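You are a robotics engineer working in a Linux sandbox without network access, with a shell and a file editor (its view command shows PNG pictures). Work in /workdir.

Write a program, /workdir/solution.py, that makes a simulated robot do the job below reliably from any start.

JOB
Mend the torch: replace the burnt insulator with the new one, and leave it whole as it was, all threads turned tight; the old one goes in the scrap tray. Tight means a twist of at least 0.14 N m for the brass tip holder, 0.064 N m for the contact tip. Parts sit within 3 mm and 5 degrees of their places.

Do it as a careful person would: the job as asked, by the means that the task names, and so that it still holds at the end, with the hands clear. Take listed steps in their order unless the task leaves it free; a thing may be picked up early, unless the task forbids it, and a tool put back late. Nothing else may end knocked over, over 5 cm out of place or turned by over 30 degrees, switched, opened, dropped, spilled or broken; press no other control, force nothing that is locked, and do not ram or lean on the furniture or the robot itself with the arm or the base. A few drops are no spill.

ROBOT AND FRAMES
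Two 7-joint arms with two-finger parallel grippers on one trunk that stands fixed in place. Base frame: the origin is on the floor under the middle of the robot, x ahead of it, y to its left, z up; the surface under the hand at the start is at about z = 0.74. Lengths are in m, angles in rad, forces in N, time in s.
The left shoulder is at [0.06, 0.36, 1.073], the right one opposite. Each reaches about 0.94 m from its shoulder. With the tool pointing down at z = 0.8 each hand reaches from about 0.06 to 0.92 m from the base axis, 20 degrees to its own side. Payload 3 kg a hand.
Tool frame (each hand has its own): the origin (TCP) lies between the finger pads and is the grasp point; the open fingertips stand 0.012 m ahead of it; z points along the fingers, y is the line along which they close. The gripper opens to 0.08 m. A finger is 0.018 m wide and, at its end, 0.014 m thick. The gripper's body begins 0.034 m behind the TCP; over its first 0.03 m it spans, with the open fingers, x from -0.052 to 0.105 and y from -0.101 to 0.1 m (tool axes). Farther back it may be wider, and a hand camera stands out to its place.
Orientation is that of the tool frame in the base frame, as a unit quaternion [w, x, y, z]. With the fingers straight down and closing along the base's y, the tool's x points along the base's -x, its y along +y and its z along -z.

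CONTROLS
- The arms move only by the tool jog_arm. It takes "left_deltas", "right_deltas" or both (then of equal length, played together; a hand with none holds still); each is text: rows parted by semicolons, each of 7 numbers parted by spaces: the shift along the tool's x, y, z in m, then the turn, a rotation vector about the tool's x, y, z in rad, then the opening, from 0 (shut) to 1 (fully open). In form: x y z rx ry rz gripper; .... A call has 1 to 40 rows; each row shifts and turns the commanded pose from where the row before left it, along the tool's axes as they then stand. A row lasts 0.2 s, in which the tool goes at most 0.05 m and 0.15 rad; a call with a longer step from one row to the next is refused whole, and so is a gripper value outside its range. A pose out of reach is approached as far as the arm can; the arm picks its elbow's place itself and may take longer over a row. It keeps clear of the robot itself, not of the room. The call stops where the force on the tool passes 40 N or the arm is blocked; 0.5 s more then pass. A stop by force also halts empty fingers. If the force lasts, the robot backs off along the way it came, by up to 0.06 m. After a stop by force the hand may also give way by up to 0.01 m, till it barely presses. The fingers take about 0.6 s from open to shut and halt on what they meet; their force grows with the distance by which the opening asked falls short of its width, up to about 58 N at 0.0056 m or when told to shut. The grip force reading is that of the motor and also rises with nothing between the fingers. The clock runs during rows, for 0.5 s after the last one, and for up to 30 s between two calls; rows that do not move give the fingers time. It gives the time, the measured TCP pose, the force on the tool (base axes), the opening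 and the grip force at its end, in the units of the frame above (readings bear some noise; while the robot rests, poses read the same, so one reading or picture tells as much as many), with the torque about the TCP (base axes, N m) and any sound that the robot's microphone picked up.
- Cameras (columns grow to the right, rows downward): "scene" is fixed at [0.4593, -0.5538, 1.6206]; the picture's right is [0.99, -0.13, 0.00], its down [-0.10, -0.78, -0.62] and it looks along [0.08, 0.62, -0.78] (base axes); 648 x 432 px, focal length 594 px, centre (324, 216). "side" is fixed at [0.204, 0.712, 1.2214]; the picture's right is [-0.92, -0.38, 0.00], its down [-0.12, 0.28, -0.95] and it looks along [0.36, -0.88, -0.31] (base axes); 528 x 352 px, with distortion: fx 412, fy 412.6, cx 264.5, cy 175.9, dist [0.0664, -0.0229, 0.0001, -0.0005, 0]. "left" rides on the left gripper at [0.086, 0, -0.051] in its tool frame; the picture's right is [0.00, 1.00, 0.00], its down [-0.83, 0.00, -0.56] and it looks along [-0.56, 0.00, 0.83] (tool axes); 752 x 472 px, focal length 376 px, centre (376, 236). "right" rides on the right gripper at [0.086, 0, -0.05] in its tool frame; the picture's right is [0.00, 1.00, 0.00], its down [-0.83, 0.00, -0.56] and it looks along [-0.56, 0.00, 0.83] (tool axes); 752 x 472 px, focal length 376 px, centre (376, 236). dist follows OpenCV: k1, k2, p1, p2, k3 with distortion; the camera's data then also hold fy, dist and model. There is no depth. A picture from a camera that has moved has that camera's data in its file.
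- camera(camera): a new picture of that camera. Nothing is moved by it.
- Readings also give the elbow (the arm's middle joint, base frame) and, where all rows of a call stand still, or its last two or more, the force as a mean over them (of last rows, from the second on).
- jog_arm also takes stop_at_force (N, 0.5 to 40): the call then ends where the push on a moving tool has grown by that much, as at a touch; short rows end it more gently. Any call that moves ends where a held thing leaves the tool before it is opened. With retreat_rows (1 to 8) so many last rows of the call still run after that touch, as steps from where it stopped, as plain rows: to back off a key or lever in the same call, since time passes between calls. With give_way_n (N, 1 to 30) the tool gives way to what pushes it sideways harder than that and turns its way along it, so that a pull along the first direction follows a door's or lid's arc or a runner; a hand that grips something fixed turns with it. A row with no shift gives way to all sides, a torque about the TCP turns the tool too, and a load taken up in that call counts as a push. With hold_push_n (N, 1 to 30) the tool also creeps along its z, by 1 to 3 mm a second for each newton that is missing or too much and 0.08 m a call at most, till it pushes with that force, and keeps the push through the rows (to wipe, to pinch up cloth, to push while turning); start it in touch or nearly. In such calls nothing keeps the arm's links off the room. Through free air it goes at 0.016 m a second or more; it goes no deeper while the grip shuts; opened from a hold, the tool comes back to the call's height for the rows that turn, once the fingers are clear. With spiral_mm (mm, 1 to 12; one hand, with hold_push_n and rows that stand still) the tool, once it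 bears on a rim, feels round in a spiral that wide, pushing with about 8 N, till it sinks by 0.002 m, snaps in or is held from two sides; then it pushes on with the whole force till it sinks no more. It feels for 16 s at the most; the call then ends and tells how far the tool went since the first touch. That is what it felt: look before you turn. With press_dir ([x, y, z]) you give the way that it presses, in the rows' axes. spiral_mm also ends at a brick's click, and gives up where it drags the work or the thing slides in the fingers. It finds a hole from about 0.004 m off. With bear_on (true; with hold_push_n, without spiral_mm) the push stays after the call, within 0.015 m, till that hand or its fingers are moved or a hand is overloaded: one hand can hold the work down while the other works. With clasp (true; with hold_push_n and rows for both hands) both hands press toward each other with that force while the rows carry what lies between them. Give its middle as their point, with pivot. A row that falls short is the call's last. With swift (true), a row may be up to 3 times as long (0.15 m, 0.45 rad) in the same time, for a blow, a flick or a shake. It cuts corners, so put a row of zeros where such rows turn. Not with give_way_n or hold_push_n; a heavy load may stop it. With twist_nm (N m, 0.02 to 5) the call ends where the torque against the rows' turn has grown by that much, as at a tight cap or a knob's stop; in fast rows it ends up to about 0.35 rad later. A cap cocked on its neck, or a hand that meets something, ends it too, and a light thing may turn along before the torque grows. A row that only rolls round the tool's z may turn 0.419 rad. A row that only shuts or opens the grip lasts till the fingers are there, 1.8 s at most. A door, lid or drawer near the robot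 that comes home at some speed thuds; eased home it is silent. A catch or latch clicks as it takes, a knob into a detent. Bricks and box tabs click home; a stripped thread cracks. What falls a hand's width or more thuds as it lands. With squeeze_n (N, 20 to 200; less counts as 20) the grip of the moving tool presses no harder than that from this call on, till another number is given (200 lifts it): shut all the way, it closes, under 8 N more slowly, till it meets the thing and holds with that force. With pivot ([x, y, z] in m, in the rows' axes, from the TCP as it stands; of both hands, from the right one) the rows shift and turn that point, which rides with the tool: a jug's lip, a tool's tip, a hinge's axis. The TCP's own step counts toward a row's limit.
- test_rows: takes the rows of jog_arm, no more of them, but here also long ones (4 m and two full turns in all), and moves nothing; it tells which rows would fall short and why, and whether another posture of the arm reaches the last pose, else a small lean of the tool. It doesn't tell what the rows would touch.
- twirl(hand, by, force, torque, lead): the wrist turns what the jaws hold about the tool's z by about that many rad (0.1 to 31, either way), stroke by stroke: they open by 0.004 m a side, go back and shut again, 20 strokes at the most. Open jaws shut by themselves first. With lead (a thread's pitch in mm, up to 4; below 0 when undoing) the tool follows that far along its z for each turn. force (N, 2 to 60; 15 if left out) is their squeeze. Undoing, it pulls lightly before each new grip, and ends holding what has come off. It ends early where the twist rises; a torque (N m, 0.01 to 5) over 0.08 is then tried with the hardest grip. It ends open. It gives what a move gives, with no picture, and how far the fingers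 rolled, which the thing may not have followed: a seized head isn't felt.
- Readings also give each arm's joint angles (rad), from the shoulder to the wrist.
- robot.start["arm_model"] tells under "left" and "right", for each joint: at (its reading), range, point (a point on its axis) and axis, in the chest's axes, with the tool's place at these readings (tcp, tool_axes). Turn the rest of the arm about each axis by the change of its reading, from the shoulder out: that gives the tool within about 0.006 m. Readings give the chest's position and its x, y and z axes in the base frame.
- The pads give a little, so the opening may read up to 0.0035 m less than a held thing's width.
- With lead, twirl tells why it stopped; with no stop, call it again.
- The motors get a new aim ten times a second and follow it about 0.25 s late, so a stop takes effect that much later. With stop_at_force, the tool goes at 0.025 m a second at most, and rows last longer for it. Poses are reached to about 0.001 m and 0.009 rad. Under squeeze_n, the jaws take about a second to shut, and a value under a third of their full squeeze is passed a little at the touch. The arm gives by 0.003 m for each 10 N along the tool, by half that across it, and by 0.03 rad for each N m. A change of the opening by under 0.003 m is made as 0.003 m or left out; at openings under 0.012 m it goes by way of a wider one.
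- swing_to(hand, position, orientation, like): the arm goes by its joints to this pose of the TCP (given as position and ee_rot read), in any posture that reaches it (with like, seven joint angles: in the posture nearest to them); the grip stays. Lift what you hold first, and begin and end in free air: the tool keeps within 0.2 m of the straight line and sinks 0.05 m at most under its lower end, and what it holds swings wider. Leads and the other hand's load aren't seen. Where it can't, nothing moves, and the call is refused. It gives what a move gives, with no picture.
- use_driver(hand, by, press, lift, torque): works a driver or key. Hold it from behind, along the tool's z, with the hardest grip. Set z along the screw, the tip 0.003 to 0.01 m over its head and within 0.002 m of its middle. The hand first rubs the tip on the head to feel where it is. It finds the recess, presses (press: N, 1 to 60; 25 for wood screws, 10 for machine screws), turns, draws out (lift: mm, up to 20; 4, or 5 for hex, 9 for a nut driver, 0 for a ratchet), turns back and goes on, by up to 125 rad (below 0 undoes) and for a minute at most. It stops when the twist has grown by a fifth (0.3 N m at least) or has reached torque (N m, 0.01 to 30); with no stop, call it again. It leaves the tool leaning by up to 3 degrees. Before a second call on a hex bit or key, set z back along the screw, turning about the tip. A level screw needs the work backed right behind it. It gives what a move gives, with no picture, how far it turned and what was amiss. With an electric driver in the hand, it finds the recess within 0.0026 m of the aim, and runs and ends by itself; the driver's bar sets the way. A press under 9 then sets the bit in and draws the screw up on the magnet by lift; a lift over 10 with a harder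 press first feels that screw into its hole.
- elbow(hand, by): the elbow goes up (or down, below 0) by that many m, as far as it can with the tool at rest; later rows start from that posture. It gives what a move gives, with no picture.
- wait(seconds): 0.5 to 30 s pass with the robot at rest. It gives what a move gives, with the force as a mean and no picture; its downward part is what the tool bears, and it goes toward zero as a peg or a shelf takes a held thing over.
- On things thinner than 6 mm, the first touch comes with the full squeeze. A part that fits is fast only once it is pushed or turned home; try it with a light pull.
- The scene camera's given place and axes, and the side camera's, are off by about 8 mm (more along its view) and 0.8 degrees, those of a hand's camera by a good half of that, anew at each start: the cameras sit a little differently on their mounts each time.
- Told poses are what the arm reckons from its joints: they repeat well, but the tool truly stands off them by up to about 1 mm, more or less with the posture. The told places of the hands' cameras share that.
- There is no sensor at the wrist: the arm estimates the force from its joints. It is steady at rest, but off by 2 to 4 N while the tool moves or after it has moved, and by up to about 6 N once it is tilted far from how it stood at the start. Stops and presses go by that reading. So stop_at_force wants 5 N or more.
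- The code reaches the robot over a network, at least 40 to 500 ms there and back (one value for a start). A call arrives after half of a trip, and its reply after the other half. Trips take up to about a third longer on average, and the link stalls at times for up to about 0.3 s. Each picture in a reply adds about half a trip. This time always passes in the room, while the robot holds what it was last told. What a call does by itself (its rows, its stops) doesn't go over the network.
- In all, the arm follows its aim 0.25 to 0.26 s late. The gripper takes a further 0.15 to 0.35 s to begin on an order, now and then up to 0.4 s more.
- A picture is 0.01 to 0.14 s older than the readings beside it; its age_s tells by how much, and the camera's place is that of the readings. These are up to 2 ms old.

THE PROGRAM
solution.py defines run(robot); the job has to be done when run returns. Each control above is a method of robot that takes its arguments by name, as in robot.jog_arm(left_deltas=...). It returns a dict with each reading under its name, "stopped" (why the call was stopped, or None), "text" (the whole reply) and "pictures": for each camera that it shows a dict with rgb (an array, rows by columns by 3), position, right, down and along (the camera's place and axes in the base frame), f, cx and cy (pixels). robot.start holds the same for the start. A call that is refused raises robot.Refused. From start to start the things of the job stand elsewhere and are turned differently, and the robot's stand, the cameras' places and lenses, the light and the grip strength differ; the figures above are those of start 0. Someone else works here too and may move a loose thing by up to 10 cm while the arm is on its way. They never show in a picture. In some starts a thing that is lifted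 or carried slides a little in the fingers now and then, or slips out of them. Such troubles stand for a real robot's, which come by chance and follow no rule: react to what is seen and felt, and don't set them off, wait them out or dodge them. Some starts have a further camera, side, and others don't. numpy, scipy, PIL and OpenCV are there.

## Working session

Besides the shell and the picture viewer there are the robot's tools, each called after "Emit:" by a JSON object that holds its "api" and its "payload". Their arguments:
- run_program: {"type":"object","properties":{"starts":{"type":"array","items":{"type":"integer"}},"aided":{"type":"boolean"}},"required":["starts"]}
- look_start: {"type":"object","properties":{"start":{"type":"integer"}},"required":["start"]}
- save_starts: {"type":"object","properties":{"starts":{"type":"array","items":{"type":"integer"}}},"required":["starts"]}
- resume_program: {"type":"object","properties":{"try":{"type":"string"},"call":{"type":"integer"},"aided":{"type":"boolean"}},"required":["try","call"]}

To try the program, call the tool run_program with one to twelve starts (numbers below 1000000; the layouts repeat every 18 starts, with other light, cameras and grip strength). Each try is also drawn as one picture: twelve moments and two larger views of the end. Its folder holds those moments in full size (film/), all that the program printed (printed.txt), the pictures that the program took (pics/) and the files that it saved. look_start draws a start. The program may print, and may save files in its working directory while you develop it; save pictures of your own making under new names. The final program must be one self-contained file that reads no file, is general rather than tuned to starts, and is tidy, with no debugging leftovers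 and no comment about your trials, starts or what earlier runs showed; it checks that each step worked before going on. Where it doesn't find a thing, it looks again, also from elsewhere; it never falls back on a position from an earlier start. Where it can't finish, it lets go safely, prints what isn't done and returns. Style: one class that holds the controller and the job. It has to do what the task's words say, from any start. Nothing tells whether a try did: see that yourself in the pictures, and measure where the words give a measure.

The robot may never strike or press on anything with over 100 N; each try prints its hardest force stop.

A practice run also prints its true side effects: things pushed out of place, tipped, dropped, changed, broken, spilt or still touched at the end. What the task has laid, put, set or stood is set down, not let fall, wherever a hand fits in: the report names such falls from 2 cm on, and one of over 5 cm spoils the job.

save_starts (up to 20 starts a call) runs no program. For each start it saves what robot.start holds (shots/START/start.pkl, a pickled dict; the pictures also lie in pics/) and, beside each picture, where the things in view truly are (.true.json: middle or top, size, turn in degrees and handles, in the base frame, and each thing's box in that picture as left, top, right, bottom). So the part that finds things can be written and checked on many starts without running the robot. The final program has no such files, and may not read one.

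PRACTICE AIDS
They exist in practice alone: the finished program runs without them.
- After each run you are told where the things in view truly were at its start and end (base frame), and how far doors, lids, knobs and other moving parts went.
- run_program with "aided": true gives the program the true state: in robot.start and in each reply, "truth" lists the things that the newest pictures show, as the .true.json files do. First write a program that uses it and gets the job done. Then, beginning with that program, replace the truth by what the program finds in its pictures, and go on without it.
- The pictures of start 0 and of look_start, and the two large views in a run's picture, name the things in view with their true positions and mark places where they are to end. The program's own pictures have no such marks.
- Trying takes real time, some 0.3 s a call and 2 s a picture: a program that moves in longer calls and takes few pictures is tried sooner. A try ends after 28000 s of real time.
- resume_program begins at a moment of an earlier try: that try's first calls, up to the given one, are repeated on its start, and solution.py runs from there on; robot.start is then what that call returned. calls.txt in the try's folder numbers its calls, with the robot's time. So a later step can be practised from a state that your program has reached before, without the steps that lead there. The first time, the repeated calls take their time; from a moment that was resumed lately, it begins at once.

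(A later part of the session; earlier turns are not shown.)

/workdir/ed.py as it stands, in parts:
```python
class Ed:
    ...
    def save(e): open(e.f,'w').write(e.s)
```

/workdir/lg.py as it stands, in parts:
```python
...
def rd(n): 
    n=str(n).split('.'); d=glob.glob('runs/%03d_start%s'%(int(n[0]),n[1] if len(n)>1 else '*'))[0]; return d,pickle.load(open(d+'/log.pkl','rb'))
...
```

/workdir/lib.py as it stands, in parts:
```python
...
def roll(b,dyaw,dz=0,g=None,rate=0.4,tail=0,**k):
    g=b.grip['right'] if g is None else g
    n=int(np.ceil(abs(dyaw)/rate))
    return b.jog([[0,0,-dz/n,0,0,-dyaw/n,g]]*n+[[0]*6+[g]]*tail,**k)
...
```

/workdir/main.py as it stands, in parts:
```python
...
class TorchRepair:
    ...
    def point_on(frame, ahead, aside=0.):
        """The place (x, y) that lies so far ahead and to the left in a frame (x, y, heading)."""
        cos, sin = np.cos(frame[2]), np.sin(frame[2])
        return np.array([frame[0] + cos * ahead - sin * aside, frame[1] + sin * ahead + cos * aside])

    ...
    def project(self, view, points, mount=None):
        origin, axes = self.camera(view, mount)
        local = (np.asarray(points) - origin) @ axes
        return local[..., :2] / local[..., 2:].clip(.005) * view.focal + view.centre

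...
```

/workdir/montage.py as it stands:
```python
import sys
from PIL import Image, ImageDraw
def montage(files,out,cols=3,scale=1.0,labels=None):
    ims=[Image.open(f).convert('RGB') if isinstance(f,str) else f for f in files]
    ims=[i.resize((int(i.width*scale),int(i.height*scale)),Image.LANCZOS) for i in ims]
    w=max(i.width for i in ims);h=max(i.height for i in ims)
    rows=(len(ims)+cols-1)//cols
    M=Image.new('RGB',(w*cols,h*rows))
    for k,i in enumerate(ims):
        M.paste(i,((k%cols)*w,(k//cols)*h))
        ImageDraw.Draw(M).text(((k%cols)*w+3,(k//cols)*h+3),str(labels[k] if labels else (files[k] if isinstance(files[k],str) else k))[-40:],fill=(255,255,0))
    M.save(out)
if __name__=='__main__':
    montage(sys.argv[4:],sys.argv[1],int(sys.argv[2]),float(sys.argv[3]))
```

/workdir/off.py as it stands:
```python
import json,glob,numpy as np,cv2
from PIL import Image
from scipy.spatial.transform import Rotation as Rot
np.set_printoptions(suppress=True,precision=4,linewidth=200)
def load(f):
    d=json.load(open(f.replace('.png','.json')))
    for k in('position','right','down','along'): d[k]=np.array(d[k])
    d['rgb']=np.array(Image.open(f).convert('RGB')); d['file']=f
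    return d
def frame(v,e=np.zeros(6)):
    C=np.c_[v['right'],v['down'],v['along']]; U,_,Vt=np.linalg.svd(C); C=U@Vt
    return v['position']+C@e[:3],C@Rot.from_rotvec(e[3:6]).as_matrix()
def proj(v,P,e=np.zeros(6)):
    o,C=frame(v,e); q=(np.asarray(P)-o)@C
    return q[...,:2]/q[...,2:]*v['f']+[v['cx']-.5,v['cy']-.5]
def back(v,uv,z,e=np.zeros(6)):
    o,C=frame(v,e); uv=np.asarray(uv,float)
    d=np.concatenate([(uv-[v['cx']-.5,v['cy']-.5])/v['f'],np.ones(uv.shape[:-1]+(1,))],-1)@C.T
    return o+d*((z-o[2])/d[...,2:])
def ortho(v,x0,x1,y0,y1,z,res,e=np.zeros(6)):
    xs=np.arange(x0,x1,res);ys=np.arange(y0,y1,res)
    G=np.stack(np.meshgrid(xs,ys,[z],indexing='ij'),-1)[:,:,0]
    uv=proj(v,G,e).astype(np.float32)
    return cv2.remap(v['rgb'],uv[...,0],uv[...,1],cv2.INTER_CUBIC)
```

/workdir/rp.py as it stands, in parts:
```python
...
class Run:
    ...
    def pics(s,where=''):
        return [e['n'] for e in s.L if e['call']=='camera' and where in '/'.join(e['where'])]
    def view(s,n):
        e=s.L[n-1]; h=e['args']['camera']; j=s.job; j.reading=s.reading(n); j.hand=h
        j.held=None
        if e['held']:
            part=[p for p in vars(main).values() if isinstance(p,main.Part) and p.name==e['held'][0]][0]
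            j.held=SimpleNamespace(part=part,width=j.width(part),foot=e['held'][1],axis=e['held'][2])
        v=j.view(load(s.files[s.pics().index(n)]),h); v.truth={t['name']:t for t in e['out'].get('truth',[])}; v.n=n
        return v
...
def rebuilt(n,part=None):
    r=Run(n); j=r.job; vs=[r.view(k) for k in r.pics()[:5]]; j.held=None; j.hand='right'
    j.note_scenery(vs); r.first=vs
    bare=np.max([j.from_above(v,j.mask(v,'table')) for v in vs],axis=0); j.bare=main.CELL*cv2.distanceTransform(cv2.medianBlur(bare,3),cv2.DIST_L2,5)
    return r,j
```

View /workdir/tmp/a.png

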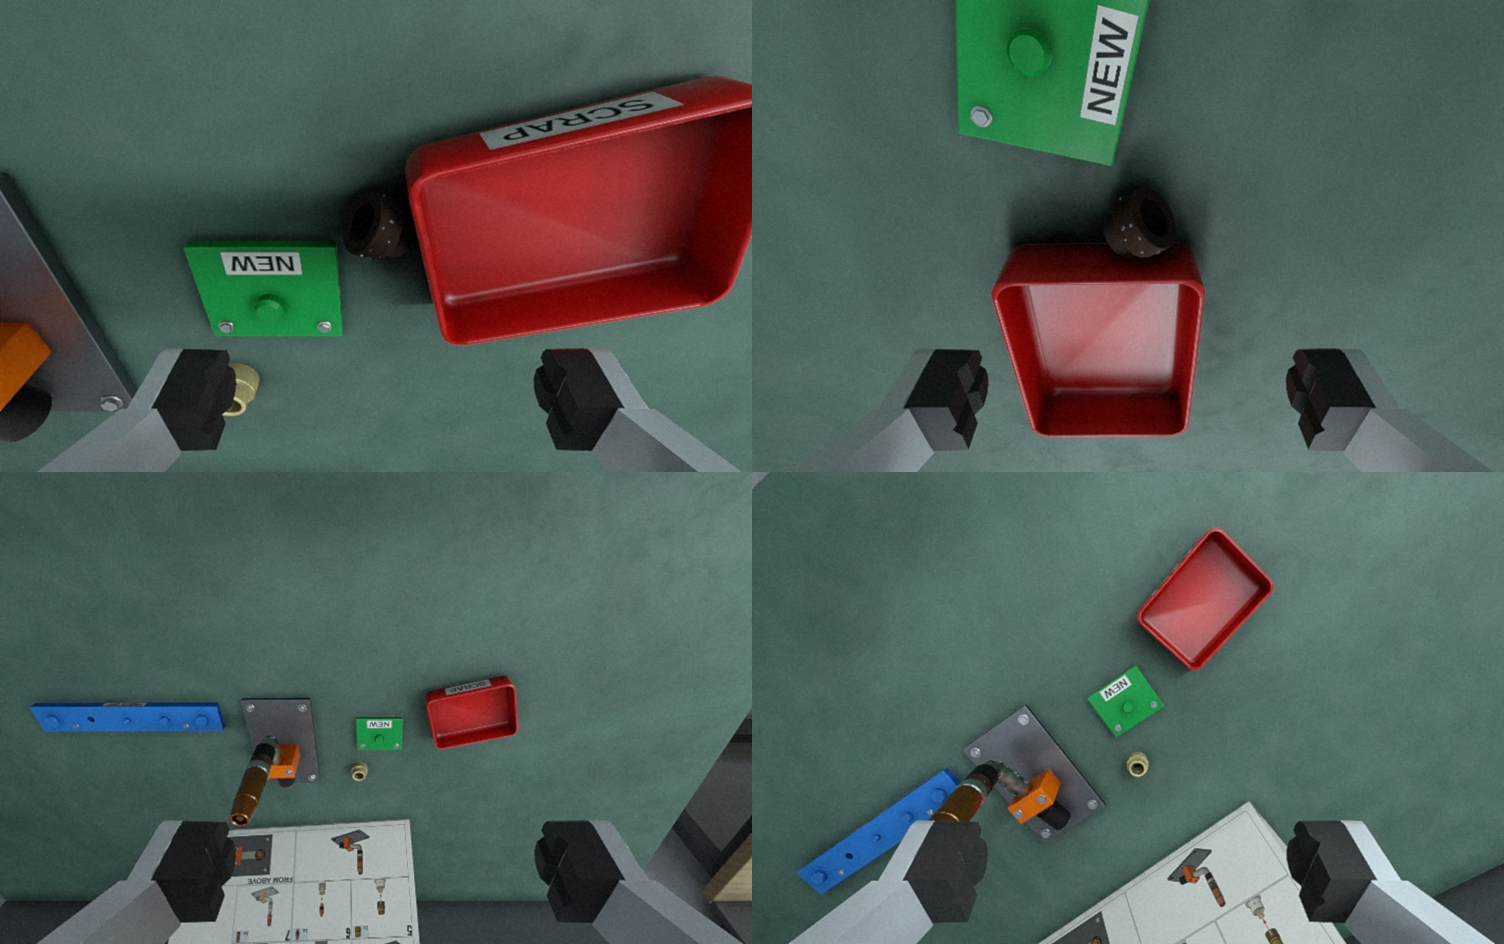

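```bash
cd /workdir; python3 - <<'E'
import json,glob
for s in range(18):
    T={}
    for f in glob.glob(f'shots/{s}/pics/*.true.json'):
        d=json.load(open(f)); d=d if isinstance(d,list) else d.get('things',d)
        for t in d: T[t['name']]=t
    g=lambda n:T.get(n,{}).get('centre') or T.get(n,{}).get('middle')
    print(s,g('new insulator'),g('gas nozzle'),g('scrap tray'),g('leaflet'))
E
python3 lg.py 20.0 140 175 diffuser| cut -c1-210
```

```text
0 [0.57, -0.001, 0.75] [0.59, -0.1, 0.902] None None
1 [0.527, -0.018, 0.75] [0.59, -0.1, 0.902] None None
2 [0.629, -0.068, 0.75] [0.74, -0.15, 0.902] [0.677, 0.144, 0.755] None
3 [0.677, -0.225, 0.75] [0.64, -0.15, 0.902] None None
4 [0.694, -0.171, 0.758] [0.59, -0.2, 0.902] None None
5 [0.417, -0.139, 0.75] [0.59, -0.2, 0.902] None None
6 [0.589, -0.106, 0.75] [0.64, -0.2, 0.902] [0.714, 0.102, 0.755] None
7 [0.708, 0.0, 0.75] [0.59, -0.15, 0.902] None None
8 [0.48, -0.103, 0.75] [0.64, -0.15, 0.902] [0.551, 0.011, 0.755] None
9 [0.798, -0.033, 0.75] [0.69, -0.15, 0.902] [0.678, 0.132, 0.755] None
10 [0.75, -0.093, 0.755] [0.64, -0.15, 0.902] [0.554, 0.045, 0.755] None
11 [0.811, 0.055, 0.75] [0.74, -0.2, 0.902] None None
12 [0.723, 0.19, 0.75] [0.69, -0.05, 0.902] [0.574, 0.175, 0.755] None
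13 [0.56, 0.028, 0.75] [0.64, -0.1, 0.902] [0.613, 0.186, 0.755] None
14 [0.646, -0.101, 0.75] [0.69, -0.2, 0.902] [0.571, 0.04, 0.755] None
15 [0.545, 0.022, 0.75] [0.59, -0.15, 0.902] [0.531, 0.128, 0.755] None
16 [0.488, -0.111, 0.75] [0.59, -0.2, 0.902] [0.517, 0.018, 0.755] [0.909, -0.074, 0.873]
17 [0.601, 0.115, 0.75] [0.69, -0.05, 0.902] None None
140 jog_ take_off/hover/travel/go                t261 r p[589.8 -99.7 965.7] y1.56 F[-2.3 -0.3  1.8] g29.4/0 
141 jog_ take_off/hover/go                       t262 r p[ 589.2 -100.   912.8] y1.55 F[-1.1 -0.1  1.7] g29.4/0 
142 jog_ take_off/hover/go                       t263 r p[589.2 -99.7 912.9] y1.55 F[-0.8  0.1  1.5] g29.4/0 
143 jog_ take_off/hover/set_gap                  t264 r p[589.2 -99.7 912.9] y1.55 F[-0.9  0.1  1.5] g39.4/0 
144 jog_ take_off/take/lower/go                  t267 r p[ 589.3 -100.1  869.4] y1.55 F[-0.2 -2.3  1.1] g39.4/0 
145 jog_ take_off/take/shut                      t268 r p[ 589.2 -100.   869. ] y1.55 F[ 0.  -0.3  1.4] g26.1/58 
146 jog_ _run_code/take_off/go                   t271 r p[ 589.6 -100.1  895.3] y1.55 F[-0.8 -0.2  0.4] g26.1/58 |steel [ 590 -100  888] y-90 t0 d[ 0.1 -0.4 -0.6] 
147 jog_ _run_code/take_off/go                   t272 r p[589.6 -99.9 922.8] y1.55 F[-0.4 -0.1 -0.7] g26.1/58 |steel [ 590 -100  916] y-90 t0 d[ 0.3 -0.4 -1.1] 
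148 jog_ park/set_down/carry/travel/go           t274 r p[589.3 -99.8 930. ] y1.55 F[0.  0.4 0.9] g26.1/58 |steel [ 590 -100  923] y-90 t0 d[ 0.4 -0.7 -0.9] 
149 jog_ park/set_down/carry/travel/go           t275 r p[ 679.9 -207.4  930.1] y1.56 F[0.4 1.2 0.2] g26.1/58 |steel [ 680 -207  923] y-89 t1 d[-0.2 -0.1 -0.8] 
150 jog_ park/set_down/carry/travel/go           t277 r p[ 680.9 -208.1  790.4] y1.56 F[-0.1 -0.1  1.2] g26.1/58 |steel [ 681 -208  784] y-89 t0 d[ 0.1 -0.1 -1.5] 
151 jog_ park/set_down/carry/travel/go           t279 r p[ 589.3 -209.6  790.3] y1.10 F[-0.4  0.   1.4] g26.1/58 |steel [ 589 -210  784] y-116 t0 d[ 0.8  0.1 -1.6] 
152 jog_ park/set_down/slip_on/lower/go          t282 r p[ 589.1 -209.5  764.5] y1.10 F[-2.1  0.9  3.4] g26.1/58 |steel [ 589 -210  758] y-116 t0 d[ 0.7 -0.1 -1.4] 
153 jog_ park/set_down/let_go/go                 t283 r p[ 589.2 -209.5  764.5] y1.10 F[-1.6  0.7  3.7] g26.1/58 |steel [ 589 -210  758] y-116 t0 d[ 0.8 -0.1 -1.4] 
154 jog_ park/set_down/let_go/set_gap            t284 r p[ 589.  -209.6  764.5] y1.10 F[ 0.3 -0.2  2.1] g37.0/0 STOP
155 jog_ park/set_down/go                        t286 r p[ 589.2 -209.6  788.4] y1.10 F[-1.3  0.1  2. ] g36.8/0 
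156 jog_ take_off/hover/go                       t288 r p[ 589.2 -210.2  965.4] y1.10 F[0.1 0.3 0.5] g36.8/0 
157 jog_ take_off/hover/travel/go                t289 r p[589.6 -99.8 966.7] y1.55 F[0.9 0.7 1.7] g36.8/0 
158 jog_ take_off/hover/go                       t291 r p[589.8 -99.4 913.4] y1.55 F[0.3 0.4 1.2] g36.8/0 
159 jog_ take_off/hover/go                       t292 r p[589.9 -99.4 913.5] y1.55 F[0.3 0.3 1.1] g36.8/0 
160 jog_ take_off/hover/set_gap                  t293 r p[589.9 -99.4 913.5] y1.55 F[0.3 0.4 1.2] g39.8/0 
161 jog_ take_off/take/lower/go                  t297 r p[589.9 -99.5 861.4] y1.55 F[-0.4 -0.9  0.9] g39.8/0 
162 jog_ take_off/take/shut                      t298 r p[589.9 -99.5 861.4] y1.55 F[-0.4 -0.9  0.9] g25.4/58 
163 jog_ _run_code/take_off/go                   t300 r p[ 590.1 -100.1  888.1] y1.55 F[-0.6  0.7  0.9] g25.4/58 |burnt [ 590 -100  882] y-90 t0 d[-0.4  0.1 -0.3] 
164 jog_ _run_code/take_off/go                   t302 r p[589.6 -99.8 926.5] y1.55 F[-1.5  0.4  0.6] g25.4/58 |burnt [ 590 -100  920] y-90 t0 d[-0.1 -0.4  0.1] 
165 jog_ scrap/carry/travel/go                   t303 r p[ 589.6 -100.1  935.7] y1.55 F[-0.5 -0.7  0.7] g25.4/58 |burnt [ 590 -100  929] y-90 t0 d[-0.4 -0.4  0.3] 
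166 jog_ scrap/carry/travel/go                   t305 r p[456.3 -64.  936.1] y1.55 F[-0.4  0.3  0.3] g25.4/58 |burnt [457 -64 930] y-90 t0 d[-0.3 -0.7 -0.3] 
167 jog_ scrap/carry/travel/go                   t306 r p[457.1 -63.8 816. ] y1.55 F[-0.6  0.3  1.1] g25.4/58 |burnt [457 -64 810] y-90 t0 d[-0.2  0.1 -0.4] 
168 jog_ scrap/carry/travel/go                   t308 r p[468.2  50.7 815.6] y1.60 F[-2.1  0.2  1.5] g25.4/59 |burnt [468  51 809] y-87 t0 d[-0.6  0.2  0.2] 
169 jog_ scrap/set_down/carry/travel/go          t309 r p[468.3  50.6 785.8] y1.60 F[-0.6 -0.4  0.6] g25.4/58 |burnt [468  50 780] y-87 t0 d[ 0.3  0.3 -0.6] 
170 jog_ scrap/set_down/lower/go                 t312 r p[468.5  50.3 760.3] y1.60 F[-0.2  0.2  3.3] g25.4/58 |burnt [468  50 754] y-87 t0 d[-0.   0.5 -0.1] 
171 jog_ scrap/set_down/let_go/go                t313 r p[468.3  50.1 761.4] y1.60 F[ 0.7  1.1 -0.1] g25.4/58 |burnt [468  50 755] y-87 t0 d[-0.2  0.3  0. ] 
172 jog_ scrap/set_down/let_go/set_gap           t314 r p[468.4  50.1 761.4] y1.60 F[0.7 1.  0. ] g34.4/0 
173 jog_ scrap/set_down/go                       t316 r p[467.8  50.1 789.6] y1.60 F[-1.3 -0.4  1. ] g34.4/0 
174 came _run_module_as_main/_run_code/scrap     
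175 jog_ pick_up/locate/travel/go                t318 r p[467.5  49.8 879.8] y1.60 F[0.2 0.9 0.7] g34.4/0 
```

```bash
cd /workdir; grep -v "stopped in row.*changed by" runs/020_start3/notes.txt | sed 's/np.float64//g; s/namespace//; s/array//g' | cut -c1-160 | tail -42 | head -16; grep -n "DROP" runs/020_start3/notes.txt | tail -1
```

```text
[395] feel diffuser () 0.2 cpu 0.0
DROP 405 tip holder [ 0.5522 -0.2082  0.9337]
  [406 t=831] put_on/carry/travel/go [] the held thing left the tool
[417] feel tip holder () -3.8 cpu 0.0
[432] match tip holder near [ 0.552  -0.208   0.7648] -> [ 0.5534 -0.2091  0.7655] [0. 0. 1.] up True like 0.49 cpu 2.2
[432] plan_grasp (hand='right', pose=([ 0.5534, -0.2091,  0.7615,  1.1   ,  0.    ]), gap=(0.031), width=(0.019), plain=(1.0), merit=(0.00514153210952695)) cpu 
[445] slip_on 1.2 cpu 0.0
  [479 t=998] <module>/run/run/put_on [] the twist at the wrist rose to the torque asked for
  [491 t=1032] <module>/run/run/put_on [] the twist at the wrist rose to the torque asked for
[511] feel tip holder () 0.1 cpu 0.0
DROP 519 gas nozzle [ 0.6596 -0.4293  0.8252]
  [520 t=1091] put_on/carry/travel/go [] the held thing left the tool
[531] feel gas nozzle () -2.5 cpu 0.0
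[549] match gas nozzle near [ 0.7    -0.166   0.7692] -> [ 0.7055 -0.1579  0.7833] [ 0.0284 -0.8508 -0.5248] up False like 0.28 cpu 4.1
[557] match gas nozzle near [ 0.674  -0.226   0.7692] -> [ 0.6727 -0.1999  0.7701] [ 0.9401 -0.1402  0.3107] up False like 0.25 cpu 3.1
[565] match gas nozzle near [ 0.692  -0.132   0.7692] -> [ 0.7034 -0.1603  0.7894] [ 0.0342 -0.9978 -0.0565] up False like 0.33 cpu 2.9
67:DROP 519 gas nozzle [ 0.6596 -0.4293  0.8252]
```

```bash
cd /workdir; python3 - <<'E'
import lg
d,L=lg.rd('20.0')
print(L[153]['args'],L[153]['out']['text'][:600])
E
grep -v "stopped in row.*changed by" runs/020_start0/notes.txt | sed 's/np.float64//g; s/namespace//; s/array//g' | cut -c1-170 | sed -n 3,60p;  python3 lg.py 20.3 512 523 "gas nozzle" | cut -c1-200
```

```text
{'right_deltas': '0.0000000 0.0000000 0.0000000 0.0000000 0.0000000 0.0000000 0.4575000'} time: 284.2
left_position: [0.42, 0.4002, 1.15]
left_ee_rot: [0.0, 0.0, 1.0, 0.0]
left_wrist_force: [1.2, 0.3, 0.9]
left_mean force: [0.34, 0.37, 1.38]
left_moment: [-0.16, 0.19, -0.05]
left_finger_gap: 0.08
left_grip_force: 0.1
left_joint angles: [0.019, -0.628, -0.105, 2.459, -0.065, 1.311, -0.049]
left_elbow: [-0.0589, 0.3711, 1.3769]
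right_position: [0.589, -0.2096, 0.7645]
right_ee_rot: [0.001, -0.522, 0.853, 0.001]
right_wrist_force: [0.3, -0.2, 2.1]
right_mean force: [-2.53, 0.64, 6.09]
right_moment: [0.23, 0.05, -0.09]
right_finger_gap: 0.037
right_grip_force: 0.0
right_joint angles: [
  [36 t=63] run/run/take_off/go ['heard: pop'] 
[43] slip_on 0.8 cpu 0.0
DROP 80 tip holder [ 0.5039 -0.1759  0.8215]
  [81 t=150] set_down/carry/travel/go [] the held thing left the tool
[92] feel tip holder () -3.7 cpu 0.0
[107] match tip holder near [ 0.5    -0.176   0.7648] -> [ 0.5015 -0.1758  0.7655] [0. 0. 1.] up True like 0.51 cpu 3.5
[107] plan_grasp (hand='right', pose=([ 0.5015, -0.1758,  0.7615,  1.2   ,  0.    ]), gap=(0.031), width=(0.019), plain=(1.0), merit=(0.0051410820062963315)) cpu 2.2
[117] slip_on 1.1 cpu 0.0
[135] slip_on 0.9 cpu 0.0
[152] slip_on 0.1 cpu 0.0
  [154 t=284] park/set_down/let_go/set_gap [] stopped in row 1 (right hand): the force on the tool passed its limit at 40 N (the readings are from after the
[183] match new insulator near [ 0.572 -0.004  0.75 ] -> [ 0.5698 -0.0005  0.75  ] [0. 0. 1.] up True like 0.62 cpu 2.9
[183] plan_grasp (hand='right', pose=([ 0.5698, -0.0005,  0.7565, -0.3   ,  0.    ]), gap=(0.039), width=(0.027), plain=(1.0), merit=(0.0016032972346605911)) cpu 2.6
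[196] slip_on 1.1 cpu 0.0
[204] feel new insulator () 0.6 cpu 0.0
DROP 213 nozzle ring [ 0.657  -0.2082  0.7978]
  [214 t=396] put_on/carry/travel/go [] the held thing left the tool
[225] feel nozzle ring () -2.4 cpu 0.0
[240] match nozzle ring near [ 0.686  -0.21    0.7548] -> [ 0.6914 -0.2134  0.7455] [0. 0. 1.] up True like 0.67 cpu 2.4
[240] plan_grasp (hand='right', pose=([ 0.6914, -0.2134,  0.7538,  1.    ,  0.    ]), gap=(0.04), width=(0.0276), plain=(1.0), merit=(0.005355076300634547)) cpu 2.9
[251] slip_on 1.2 cpu 0.0
[258] feel nozzle ring () 0.5 cpu 0.0
[272] match diffuser near [ 0.5892 -0.2644  0.761 ] -> [ 0.589  -0.2643  0.761 ] [0. 0. 1.] up True like 0.74 cpu 2.3
[272] plan_grasp (hand='right', pose=([ 0.589 , -0.2643,  0.767 ,  1.    ,  0.    ]), gap=(0.033), width=(0.0208), plain=(1.0), merit=(0.005239194996870807)) cpu 1.7
[286] slip_on 0.9 cpu 0.0
[295] feel diffuser () 0.5 cpu 0.0
DROP 306 tip holder [ 0.5381 -0.1456  0.9331]
  [307 t=571] put_on/carry/travel/go [] the held thing left the tool
[318] feel tip holder () -3.8 cpu 0.0
[333] match tip holder near [ 0.526  -0.154   0.7648] -> [ 0.5261 -0.1546  0.7655] [0. 0. 1.] up True like 0.48 cpu 3.7
[333] plan_grasp (hand='right', pose=([ 0.5261, -0.1546,  0.7615,  1.2   ,  0.    ]), gap=(0.031), width=(0.019), plain=(1.0), merit=(0.005147032852367161)) cpu 2.1
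[345] slip_on 2.8 cpu 0.0
  [379 t=730] <module>/run/run/put_on [] the twist at the wrist rose to the torque asked for
  [391 t=763] <module>/run/run/put_on [] the twist at the wrist rose to the torque asked for
[411] feel tip holder () 0.5 cpu 0.0
  [427 t=838] run/put_on/lower/go ['heard: snap'] 
[436] feel gas nozzle () 0.6 cpu 0.0
calls 440 time 859.2 cpu 50
calls axis [ 0.5893 -0.0999] torch [ 0.5895 -0.0999 -0.0012] rack [ 0.5891 -0.3198  1.5712] mount {'left': ([0., 0., 0., 0., 0., 0.]), 'right': ([-0.0001,  0.0029, -0.001
512 jog_ fetch/travel/go                         t1075 r p[ 640.9 -478.8  966.5] y0.61 F[ 2.3  1.  -1.4] g0.0/43 |gas n [ 640 -479  786] y-85 t0 
513 swin _run_code/fetch/travel                  t1076 r p[ 640.9 -479.1  966.4] y0.60 F[ 1.9  1.  -1.2] g0.0/43 |gas n [ 640 -479  786] y-85 t0 
514 jog_ fetch/travel/go                         t1078 r p[ 641.  -478.8  845.6] y0.60 F[1.5 0.2 1.5] g0.0/43 |gas n [ 640 -479  786] y-85 t0 
515 jog_ _run_code/fetch/set_gap                 t1079 r p[ 641.  -478.7  845.9] y0.60 F[1.6 0.2 1.2] g38.9/0 |gas n [ 640 -479  786] y-85 t0 
516 jog_ fetch/take/lower/go                     t1082 r p[ 641.  -479.1  792.3] y0.60 F[ 1.4 -0.4  0.1] g38.9/0 |gas n [ 640 -479  786] y-85 t0 
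517 jog_ fetch/take/shut                         t1084 r p[ 641.1 -479.1  792.4] y0.60 F[ 1.7 -0.5  0.2] g26.4/56 |gas n [ 641 -479  787] y-84 t0 
518 jog_ _run_code/fetch/go                      t1086 r p[ 640.5 -479.   814.3] y0.60 F[ 2.7 -0.4 -2.1] g26.4/56 |gas n [ 640 -480  808] y-84 t0 d[ 0.5 -0.6  0.5] 
519 jog_ put_on/carry/travel/go                  t1087 r p[ 640.4 -479.1  824.7] y0.60 F[ 2.   0.4 -2.4] g26.4/56 |gas n [ 640 -480  819] y-84 t0 d[ 0.3 -0.5 -0.1] 
520 jog_ put_on/carry/travel/go                  t1091 r p[ 659.6 -429.3  825.2] y0.79 F[ 1.2  0.3 -0.7] g0.0/38 |gas n [1012 -279  754] y-154 t90 d[-356.3 -144.9   64.6] STOP
521 wait put_on/carry/travel/go                  t1094 r p[ 659.6 -429.4  825.3] y0.79 F[ 1.2  0.3 -0.7] g0.0/38 |gas n [1037 -267  754] y-155 t90 d[-381.8 -153.4   64.7] 
522 jog_ _run_code/back_off/set_gap              t1095 r p[ 659.6 -429.3  825.2] y0.79 F[ 1.2  0.3 -0.7] g7.9/0 |gas n [1037 -267  754] y-155 t90 
523 jog_ _run_code/back_off/go                   t1097 r p[ 659.5 -429.7  855. ] y0.79 F[ 1.3  0.2 -1.4] g7.9/0 |gas n [1037 -267  754] y-155 t90 
```

```bash
cd /workdir; python3 lg.py 20.0 258 268 "gas diff" | cut -c1-200; cat > t13.py <<'E'
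from rp import *
r,j=rebuilt('20.9')
ims=[]
for n in r.pics()[9:12]:
    v=r.view(n)
    a,s=np.meshgrid(np.arange(-.14,.14,.0002),np.arange(-.03,.03,.0002))
    P=np.dstack([*j.point_on(j.rack,a,s),a*0+.754])
    ims.append(cv2.remap(v.rgb,j.project(v,P).astype(np.float32),None,cv2.INTER_CUBIC))
v=r.view(306); v2=r.view(304)
lab=j.scenery['label'][0]
row=[]
for vv in (v,v2):
  for z in (.744,.748):
    a,s=np.meshgrid(np.arange(-.035*1.5,.035*1.5,.0003)[:350],np.arange(-.045,.045,.0003)[:300])
    P=np.dstack([*j.point_on(lab[:3],a,s),a*0+z]); row.append(cv2.remap(vv.rgb,j.project(vv,P).astype(np.float32),None,cv2.INTER_CUBIC))
ims.append(np.hstack(row)[:,:ims[0].shape[1]])
ims=[i[:,:1400] for i in ims]
Image.fromarray(np.vstack(ims).clip(0,255).astype(np.uint8)).save('tmp/a.png')
E
python3 t13.py
```

```text
258 jog_ put_on/feel/go                          t484 r p[589.5 -99.7 916.3] y1.56 F[-1.   0.4  0. ] g23.8/0 
259 jog_ fetch/travel/go                         t485 r p[589.5 -99.5 927.7] y1.56 F[-1.5 -0.1  0.4] g23.8/0 
260 jog_ fetch/travel/go                         t487 r p[ 589.1 -264.8  927.7] y1.00 F[-1.5  0.8  1.9] g23.8/0 
261 jog_ fetch/travel/go                         t488 r p[ 589.2 -263.9  797.7] y1.00 F[-1.2  0.5  1.4] g23.8/0 
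262 jog_ _run_code/fetch/set_gap                 t490 r p[ 589.3 -264.   797.7] y1.00 F[-1.   0.6  1.6] g33.0/0 
263 jog_ fetch/take/lower/go                     t492 r p[ 589.7 -264.1  769.9] y1.00 F[ 0.  -0.4  1.8] g33.0/0 
264 jog_ fetch/take/go                           t493 r p[ 589.6 -264.2  797.8] y1.00 F[-0.5  0.   1. ] g33.0/0 
265 jog_ _run_code/back_off/set_gap              t495 r p[ 589.6 -264.   797.5] y1.00 F[-0.3  0.4  1. ] g41.0/0 
266 jog_ _run_code/back_off/go                   t496 r p[ 589.5 -264.4  827.2] y1.00 F[-0.3  0.6  1.1] g41.0/0 
267 jog_ recover/pick_up/locate/travel/go        t500 r p[ 588.8 -260.6  842.1] y-1.50 F[-1.8  0.5  1.1] g41.0/0 
268 swin recover/pick_up/locate/travel           t501 r p[ 588.3 -261.   842.9] y-1.50 F[-0.3 -0.4  0.6] g41.0/0 
```

View /workdir/tmp/a.png

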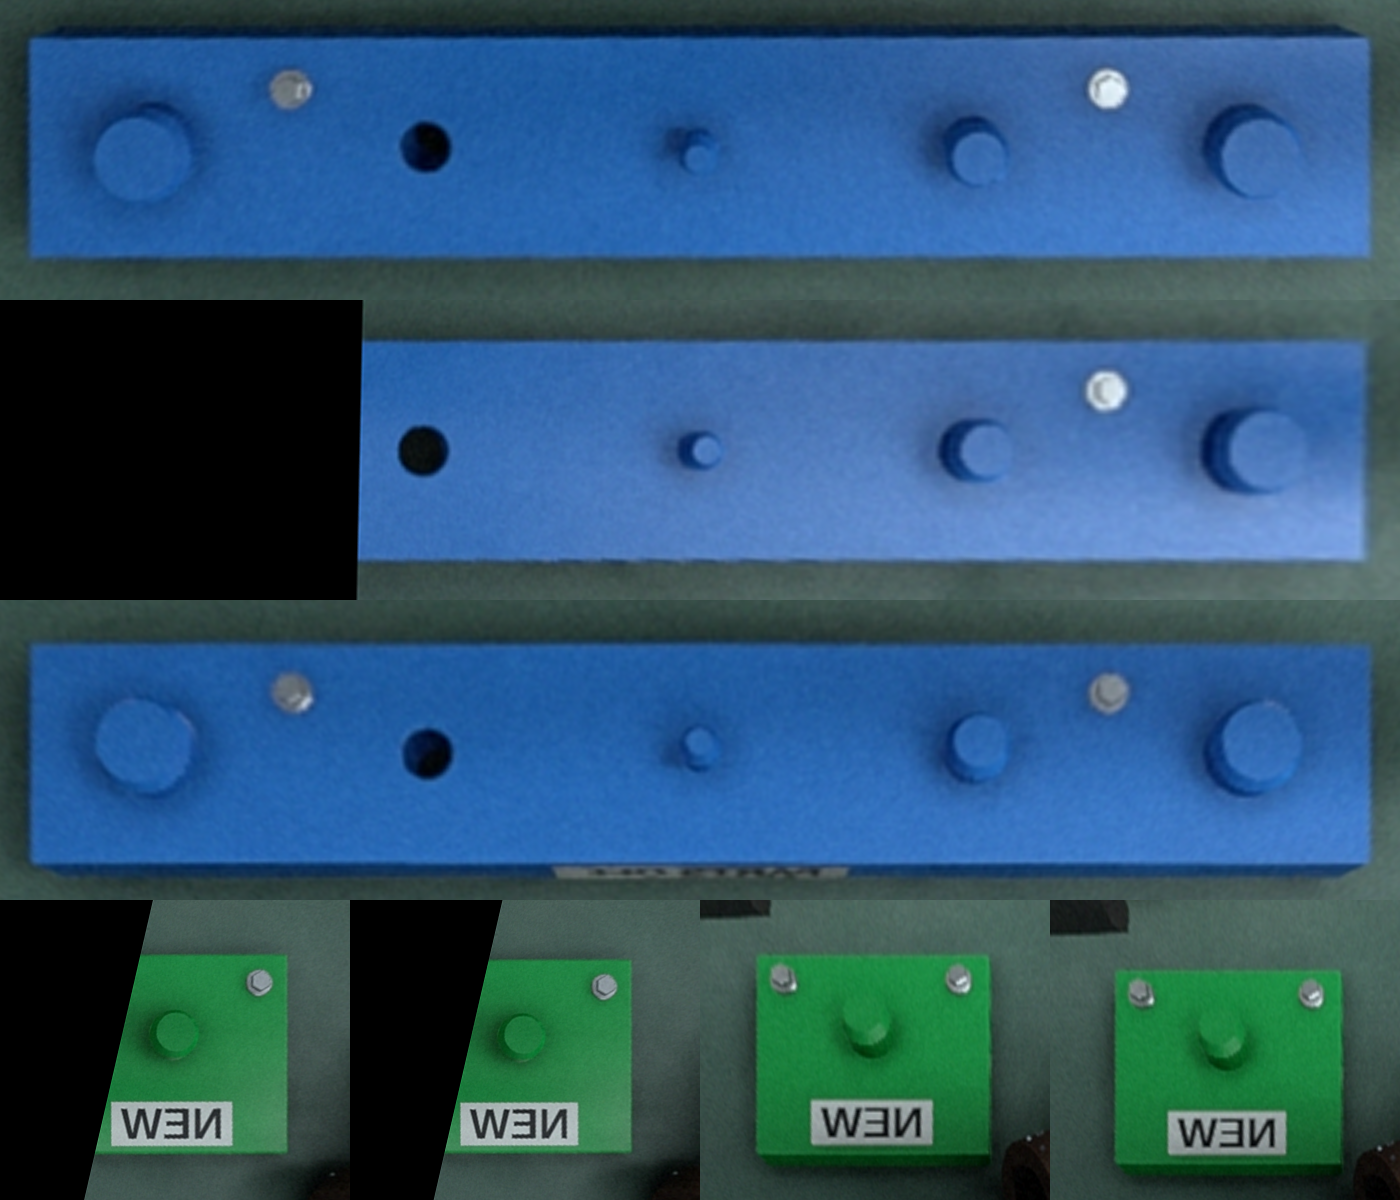

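```bash
cd /workdir; cat > t14.py <<'E'
import lg,sys,numpy as np
from scipy.spatial.transform import Rotation as Rot
np.set_printoptions(suppress=True,precision=1,linewidth=200)
for run in sys.argv[1:]:
    d,L=lg.rd(run); P=None
    for e in L:
        o=e['out']; a=e['args']
        if e['call']=='swing_to' and a['hand']=='right':
            P=np.array(a['position']); R=Rot.from_quat(np.roll(a['orientation'],-1)).as_matrix(); last=np.zeros(3); continue
        if e['call']=='twirl': P=None
        if 'right_deltas' not in a or P is None: continue
        rows=np.array([[float(x) for x in r.split()] for r in a['right_deltas'].split(';')])
        if o['stopped']: P=None; continue
        P0=P.copy()
        for r in rows: P=P+R@r[:3]; R=R@Rot.from_rotvec(r[3:6]).as_matrix()
        err=(np.array(o['right_position'])-P)*1000
        if abs(err[2])>1.3 and abs(last[2])<=1.3: print(run,e['n'],'/'.join(e['where'][-4:-1]),len(rows),'move',(P-P0)*1000,'err',last,'->',err,{k:v for k,v in a.items() if 'delt' not in k},'F',o['right_wrist_force'], o['text'].split('\n')[-1][:100] if 'chest' not in o['text'].split('\n')[-1] else '')
        last=err
E
python3 t14.py 20.0 20.10 | cut -c1-220 | head -50
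```

```text
20.0 102 overviews/travel/go 19 move [-120. -200.   50.] err [ 0.5  0.1 -0.4] -> [ 0.4  0.2 -1.4] {} F [-0.2, -0.6, -0.3] 
20.0 110 take/lower/go 15 move [ -0.   -0.  -59.5] err [ 0.4  0.4 -1.2] -> [ 0.2  0.6 -2.1] {'stop_at_force': 6} F [-0.7, 1.1, 1.2] 
20.0 115 carry/travel/go 1 move [-0.  -0.  -7.1] err [ 0.6  0.6 -0.9] -> [ 0.4  0.1 -2.4] {} F [-0.7, -0.5, 0.8] 
20.0 224 feel/lower/go 33 move [  0.   0. -64.] err [-0.3  0.3  0.1] -> [-0.1 -0.1  1.6] {'stop_at_force': 6} F [0.3, -0.1, 1.5] stops so far: 1, the hardest at 40 N
20.0 254 feel/hover/go 5 move [ 0.   0.  43.8] err [0.7 0.7 1. ] -> [0.2 0.6 1.5] {} F [-0.1, 0.6, 2.0] stops so far: 1, the hardest at 40 N
20.0 283 carry/travel/go 5 move [85.3 76.7  0. ] err [-0.2  0.6 -0.1] -> [ 0.5 -0.5 -1.5] {} F [0.6, 1.3, 1.9] stops so far: 1, the hardest at 40 N
20.0 330 locate/travel/go 14 move [  22.4  246.  -303.5] err [ 0.2  0.2 -1. ] -> [ 0.7  0.2 -1.5] {} F [0.2, 0.2, 2.2] stops so far: 1, the hardest at 40 N
20.0 335 recover/pick_up/set_gap 1 move [0. 0. 0.] err [ 0.8  0.9 -1.1] -> [ 0.8  0.9 -1.3] {} F [-1.1, 0.3, 2.1] stops so far: 1, the hardest at 40 N
20.0 373 screw_on/is_fast/go 3 move [0. 0. 4.] err [0.5 1.  0.1] -> [ 0.4  1.  -3.9] {} F [2.5, 2.3, -3.8] stops so far: 1, the hardest at 40 N
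20.10 20 look/travel/go 9 move [0. 0. 0.] err [ 0.2 -0.2 -1. ] -> [ 0.  -0.4 -1.4] {} F [-1.2, -1.2, -0.1] 
20.10 23 look/travel/go 1 move [ -0.  -0. -20.] err [-0.1 -0.2 -1.2] -> [-0.1 -0.3 -1.8] {} F [-1.1, 0.6, 0.2] 
20.10 27 look/travel/go 12 move [0. 0. 0.] err [-0.1 -0.5 -1.1] -> [ 0.5 -0.5 -2. ] {} F [-0.9, 0.4, 0.4] 
20.10 34 take/lower/go 13 move [ -0.  -0. -51.] err [ 0.3 -0.1 -1.1] -> [ 0.1  0.2 -1.5] {'stop_at_force': 6} F [-0.9, -0.8, 2.4] 
20.10 74 recover/pick_up/go 5 move [ 0. -0. 22.] err [ 0.3 -0.5  0.7] -> [ 0.3 -0.3  1.5] {} F [0.7, -2.2, -0.3] 
20.10 87 feel/lower/go 33 move [  0.   0. -64.] err [-0.2 -0.4  0. ] -> [-0.   0.2  1.6] {'stop_at_force': 6} F [-0.6, -0.9, 2.8] 
20.10 114 set_down/lower/go 14 move [ -0.  -0. -27.] err [0.2 0.4 0.7] -> [0.1 0.2 1.8] {'stop_at_force': 6} F [-0.6, -4.3, 4.8] 
20.10 129 carry/travel/go 18 move [ 230.6 -444.6    0. ] err [-0.3  1.   1. ] -> [-0.1  1.1  1.8] {} F [-2.1, -0.6, -0.2] 
20.10 156 unscrew/stroke/go 13 move [-0.   0.   0.9] err [0.6 0.7 0.6] -> [0.5 0.4 1.6] {} F [-0.5, -3.3, 0.7] 
20.10 158 unscrew/is_fast/go 3 move [ 0. -0. -4.] err [0.1 1.2 0.7] -> [0.4 0.6 1.8] {} F [2.6, -0.8, 0.8] 
20.10 245 set_down/lower/go 14 move [ -0.  -0. -27.] err [-0.4  0.6 -0. ] -> [0.4 0.1 1.7] {'stop_at_force': 6} F [-0.5, -4.7, 4.8] 
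20.10 281 set_down/lower/go 14 move [ -0.  -0. -27.] err [-0.1 -0.4  0.3] -> [-0.1 -0.   1.5] {'stop_at_force': 6} F [-0.5, -3.2, 4.1] 
20.10 317 set_down/lower/go 14 move [ -0.  -0. -27.] err [-0.5 -0.1  0.1] -> [-0.1 -0.3  1.5] {'stop_at_force': 6} F [-0.6, -1.2, 5.8] 
20.10 337 set_down/lower/go 14 move [ -0.  -0. -27.] err [-0.5 -0.5  0.4] -> [-0.2 -0.2  1.6] {'stop_at_force': 6} F [-0.4, -4.3, 4.7] 
20.10 372 set_down/lower/go 14 move [ -0.  -0. -27.] err [-0.1  0.2  0.1] -> [0.3 0.7 1.8] {'stop_at_force': 6} F [-0.6, -4.5, 5.1] 
20.10 443 set_down/lower/go 14 move [ -0.  -0. -27.] err [-0.6 -0.3  0.7] -> [-0.3 -0.2  1.5] {'stop_at_force': 6} F [1.6, -3.0, 4.8] 
20.10 463 set_down/lower/go 14 move [ -0.  -0. -27.] err [-0.2  0.7  0.1] -> [0.2 0.7 1.5] {'stop_at_force': 6} F [-1.0, -3.7, 4.9] 
20.10 480 set_down/lower/go 14 move [ -0.  -0. -27.] err [-0.2  1.2  0.5] -> [-0.1  1.7  1.7] {'stop_at_force': 6} F [-0.9, -2.9, 6.1] 
20.10 494 recover/pick_up/go 5 move [ 0.  0. 22.] err [0.1 1.2 0.9] -> [-0.5  1.1  1.8] {} F [-1.6, -1.2, 1.1] 
20.10 497 set_down/lower/go 14 move [ -0.  -0. -27.] err [0.2 1.1 1. ] -> [-0.1  1.6  1.6] {'stop_at_force': 6} F [0.6, -3.3, 1.4] 
20.10 506 overviews/travel/go 12 move [-35.6  81.2 301.1] err [-0.4  1.9  1.3] -> [-1.3  0.6  1.8] {} F [-1.9, -2.8, 1.2] 
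20.10 523 recover/pick_up/set_gap 1 move [0. 0. 0.] err [ 0.2  0.  -1.1] -> [-0.  -0.1 -1.6] {} F [-0.8, -1.1, 1.1] 
20.10 531 set_down/lower/go 14 move [  0.  -0. -27.] err [-0.2  0.1  0.4] -> [ 0.1 -0.1  1.6] {'stop_at_force': 6} F [1.8, -2.2, 4.1] 
20.10 547 set_down/lower/go 14 move [  0.  -0. -27.] err [-0.4  0.7  0.9] -> [-0.1 -0.1  1.4] {'stop_at_force': 6} F [0.4, -4.3, 5.4] 
20.10 592 feel/lower/go 33 move [  0.   0. -64.] err [-0.4  0.2  0.1] -> [-0.2 -0.4  1.6] {'stop_at_force': 6} F [0.8, -1.5, 2.6] 
20.10 605 locate/travel/go 12 move [  39.7  117.6 -311.7] err [ 0.2 -0.  -0.2] -> [-0.2 -0.2 -1.4] {} F [-0.9, -1.3, 1.1] 
20.10 620 park/set_down/go 4 move [ 0.   0.  29.2] err [ 0.   0.1 -0. ] -> [-0.2 -0.3 -1.5] {} F [-0.4, -3.5, 1.6] 
20.10 659 overviews/travel/go 12 move [-189.  151.  213.] err [-0.  -0.5  0.7] -> [-0.1  0.4  1.8] {} F [-1.7, -1.3, 1.6] 
20.10 681 pick_up/locate/set_gap 1 move [0. 0. 0.] err [ 0.5 -0.1  1.2] -> [ 0.3 -0.2  1.4] {} F [-1.0, -2.1, 1.7] 
20.10 685 overviews/travel/go 12 move [-76.1  48.5 304.6] err [-0.2 -0.4  0.8] -> [-0.8 -0.9  1.5] {} F [-1.9, -2.3, 3.2] 
20.10 718 overviews/travel/go 11 move [-80.8  27.3 293.8] err [-0.3  0.6  1. ] -> [-1.1 -0.3  1.4] {} F [0.7, -3.1, 1.6] 
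20.10 820 locate/travel/go 11 move [ -7.4 -13.7  38.3] err [-0.6  1.9  1.2] -> [-0.7  1.5  1.8] {} F [-1.4, -2.9, 1.1] 
20.10 825 overviews/travel/go 13 move [-99.2   8.9 302.5] err [-0.7  1.6  1. ] -> [-2.3  2.   1.4] {} F [-2.0, 0.3, 1.9] 
20.10 840 pick_up/travel/go 8 move [-16.3 -10.5 -27.2] err [ 0.3 -0.4 -1. ] -> [ 0.9 -0.1 -1.3] {} F [-1.1, -1.7, 1.4] 
20.10 842 take/lower/go 11 move [ -0.   -0.  -41.6] err [ 0.9 -0.3 -1.2] -> [ 0.4  0.3 -1.5] {'stop_at_force': 6} F [0.0, -0.6, 2.1] 
20.10 857 overviews/travel/go 8 move [-80.  50.   0.] err [-0.8 -0.3 -0.8] -> [-0.7 -0.7 -1.6] {} F [-0.7, -2.4, 0.9] 
20.10 878 locate/travel/go 18 move [  52.9  399.3 -271. ] err [-0.2  0.4 -0.4] -> [ 0.5 -0.4 -1.5] {} F [-1.2, -1.3, 2.3] 
20.10 893 look/travel/go 13 move [ -0.  -58.3   0. ] err [ 0.3 -0.  -1.2] -> [ 0.1 -0.  -1.4] {} F [-2.2, -1.1, -0.4] 
20.10 899 overviews/travel/go 16 move [  20. -290.    0.] err [ 0.  -1.3 -1. ] -> [-1.5 -0.3 -1.7] {} F [-0.8, 0.2, 2.0] 
20.10 946 overviews/travel/go 19 move [-120. -200.   50.] err [-0.2 -0.2 -1.2] -> [-1.   0.1 -1.6] {} F [-0.4, -1.5, 1.2] 
20.10 953 pick_up/travel/go 9 move [-13.6 -15.4   0. ] err [ 0.3 -0.1 -1.2] -> [ 0.4 -0.  -1.4] {} F [0.0, -4.7, 1.6] 
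```

```bash
cd /workdir; cat > t14.py <<'E'
import lg,sys,numpy as np
from scipy.spatial.transform import Rotation as Rot
np.set_printoptions(suppress=True,precision=2,linewidth=200)
LL=[lg.rd(run)[1] for run in ('20.0','20.10','20.11','20.7')]
for ds,dr in ((7,7),(5,7),(4,7),(4,4),(4,3),(7,3)):
  E=[];A=[]
  for L in LL:
    P=None
    for e in L:
        o=e['out']; a=e['args']
        if e['call']=='swing_to' and a['hand']=='right':
            P=np.array(a['position']); R=Rot.from_quat(np.roll(a['orientation'],-1)).as_matrix(); continue
        if e['call']=='twirl': P=None
        if 'right_deltas' not in a or P is None: continue
        rows=np.array([[float(x) for x in r.split()] for r in a['right_deltas'].split(';')])
        if o['stopped']: P=None; continue
        for r in rows: P=P+R@r[:3].round(ds); R=R@Rot.from_rotvec(r[3:6].round(dr)).as_matrix()
        err=(np.array(o['right_position'])-P)*1000
        if np.abs(err).max()<5 and not any(w in e['where'] for w in('is_fast','stroke','set_down','slip_on','tighten')):
            E.append(err); A.append(Rot.from_matrix(R.T@Rot.from_quat(np.roll(o['right_ee_rot'],-1)).as_matrix()).as_rotvec()*1000)
  print(ds,dr,len(E),np.sqrt(np.mean(np.square(E),0)),np.percentile(np.abs(E),99,axis=0),np.sqrt(np.mean(np.square(A),0)))
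E
python3 t14.py
```

```text
7 7 1390 [0.48 0.56 1.02] [1.6 1.7 2.7] [2.47 2.57 3.1 ]
5 7 1390 [0.48 0.54 1.01] [1.61 1.71 2.73] [2.47 2.57 3.1 ]
4 7 1390 [0.42 0.38 0.44] [1.2  1.06 1.49] [2.47 2.57 3.1 ]
4 4 1390 [0.63 0.38 0.45] [2.34 1.13 1.52] [2.67 2.73 3.57]
4 3 1387 [0.93 0.83 0.73] [3.17 3.   2.37] [4.94 4.49 8.08]
7 3 1381 [0.9  0.86 1.27] [2.66 2.94 3.48] [4.9  4.45 8.02]
```

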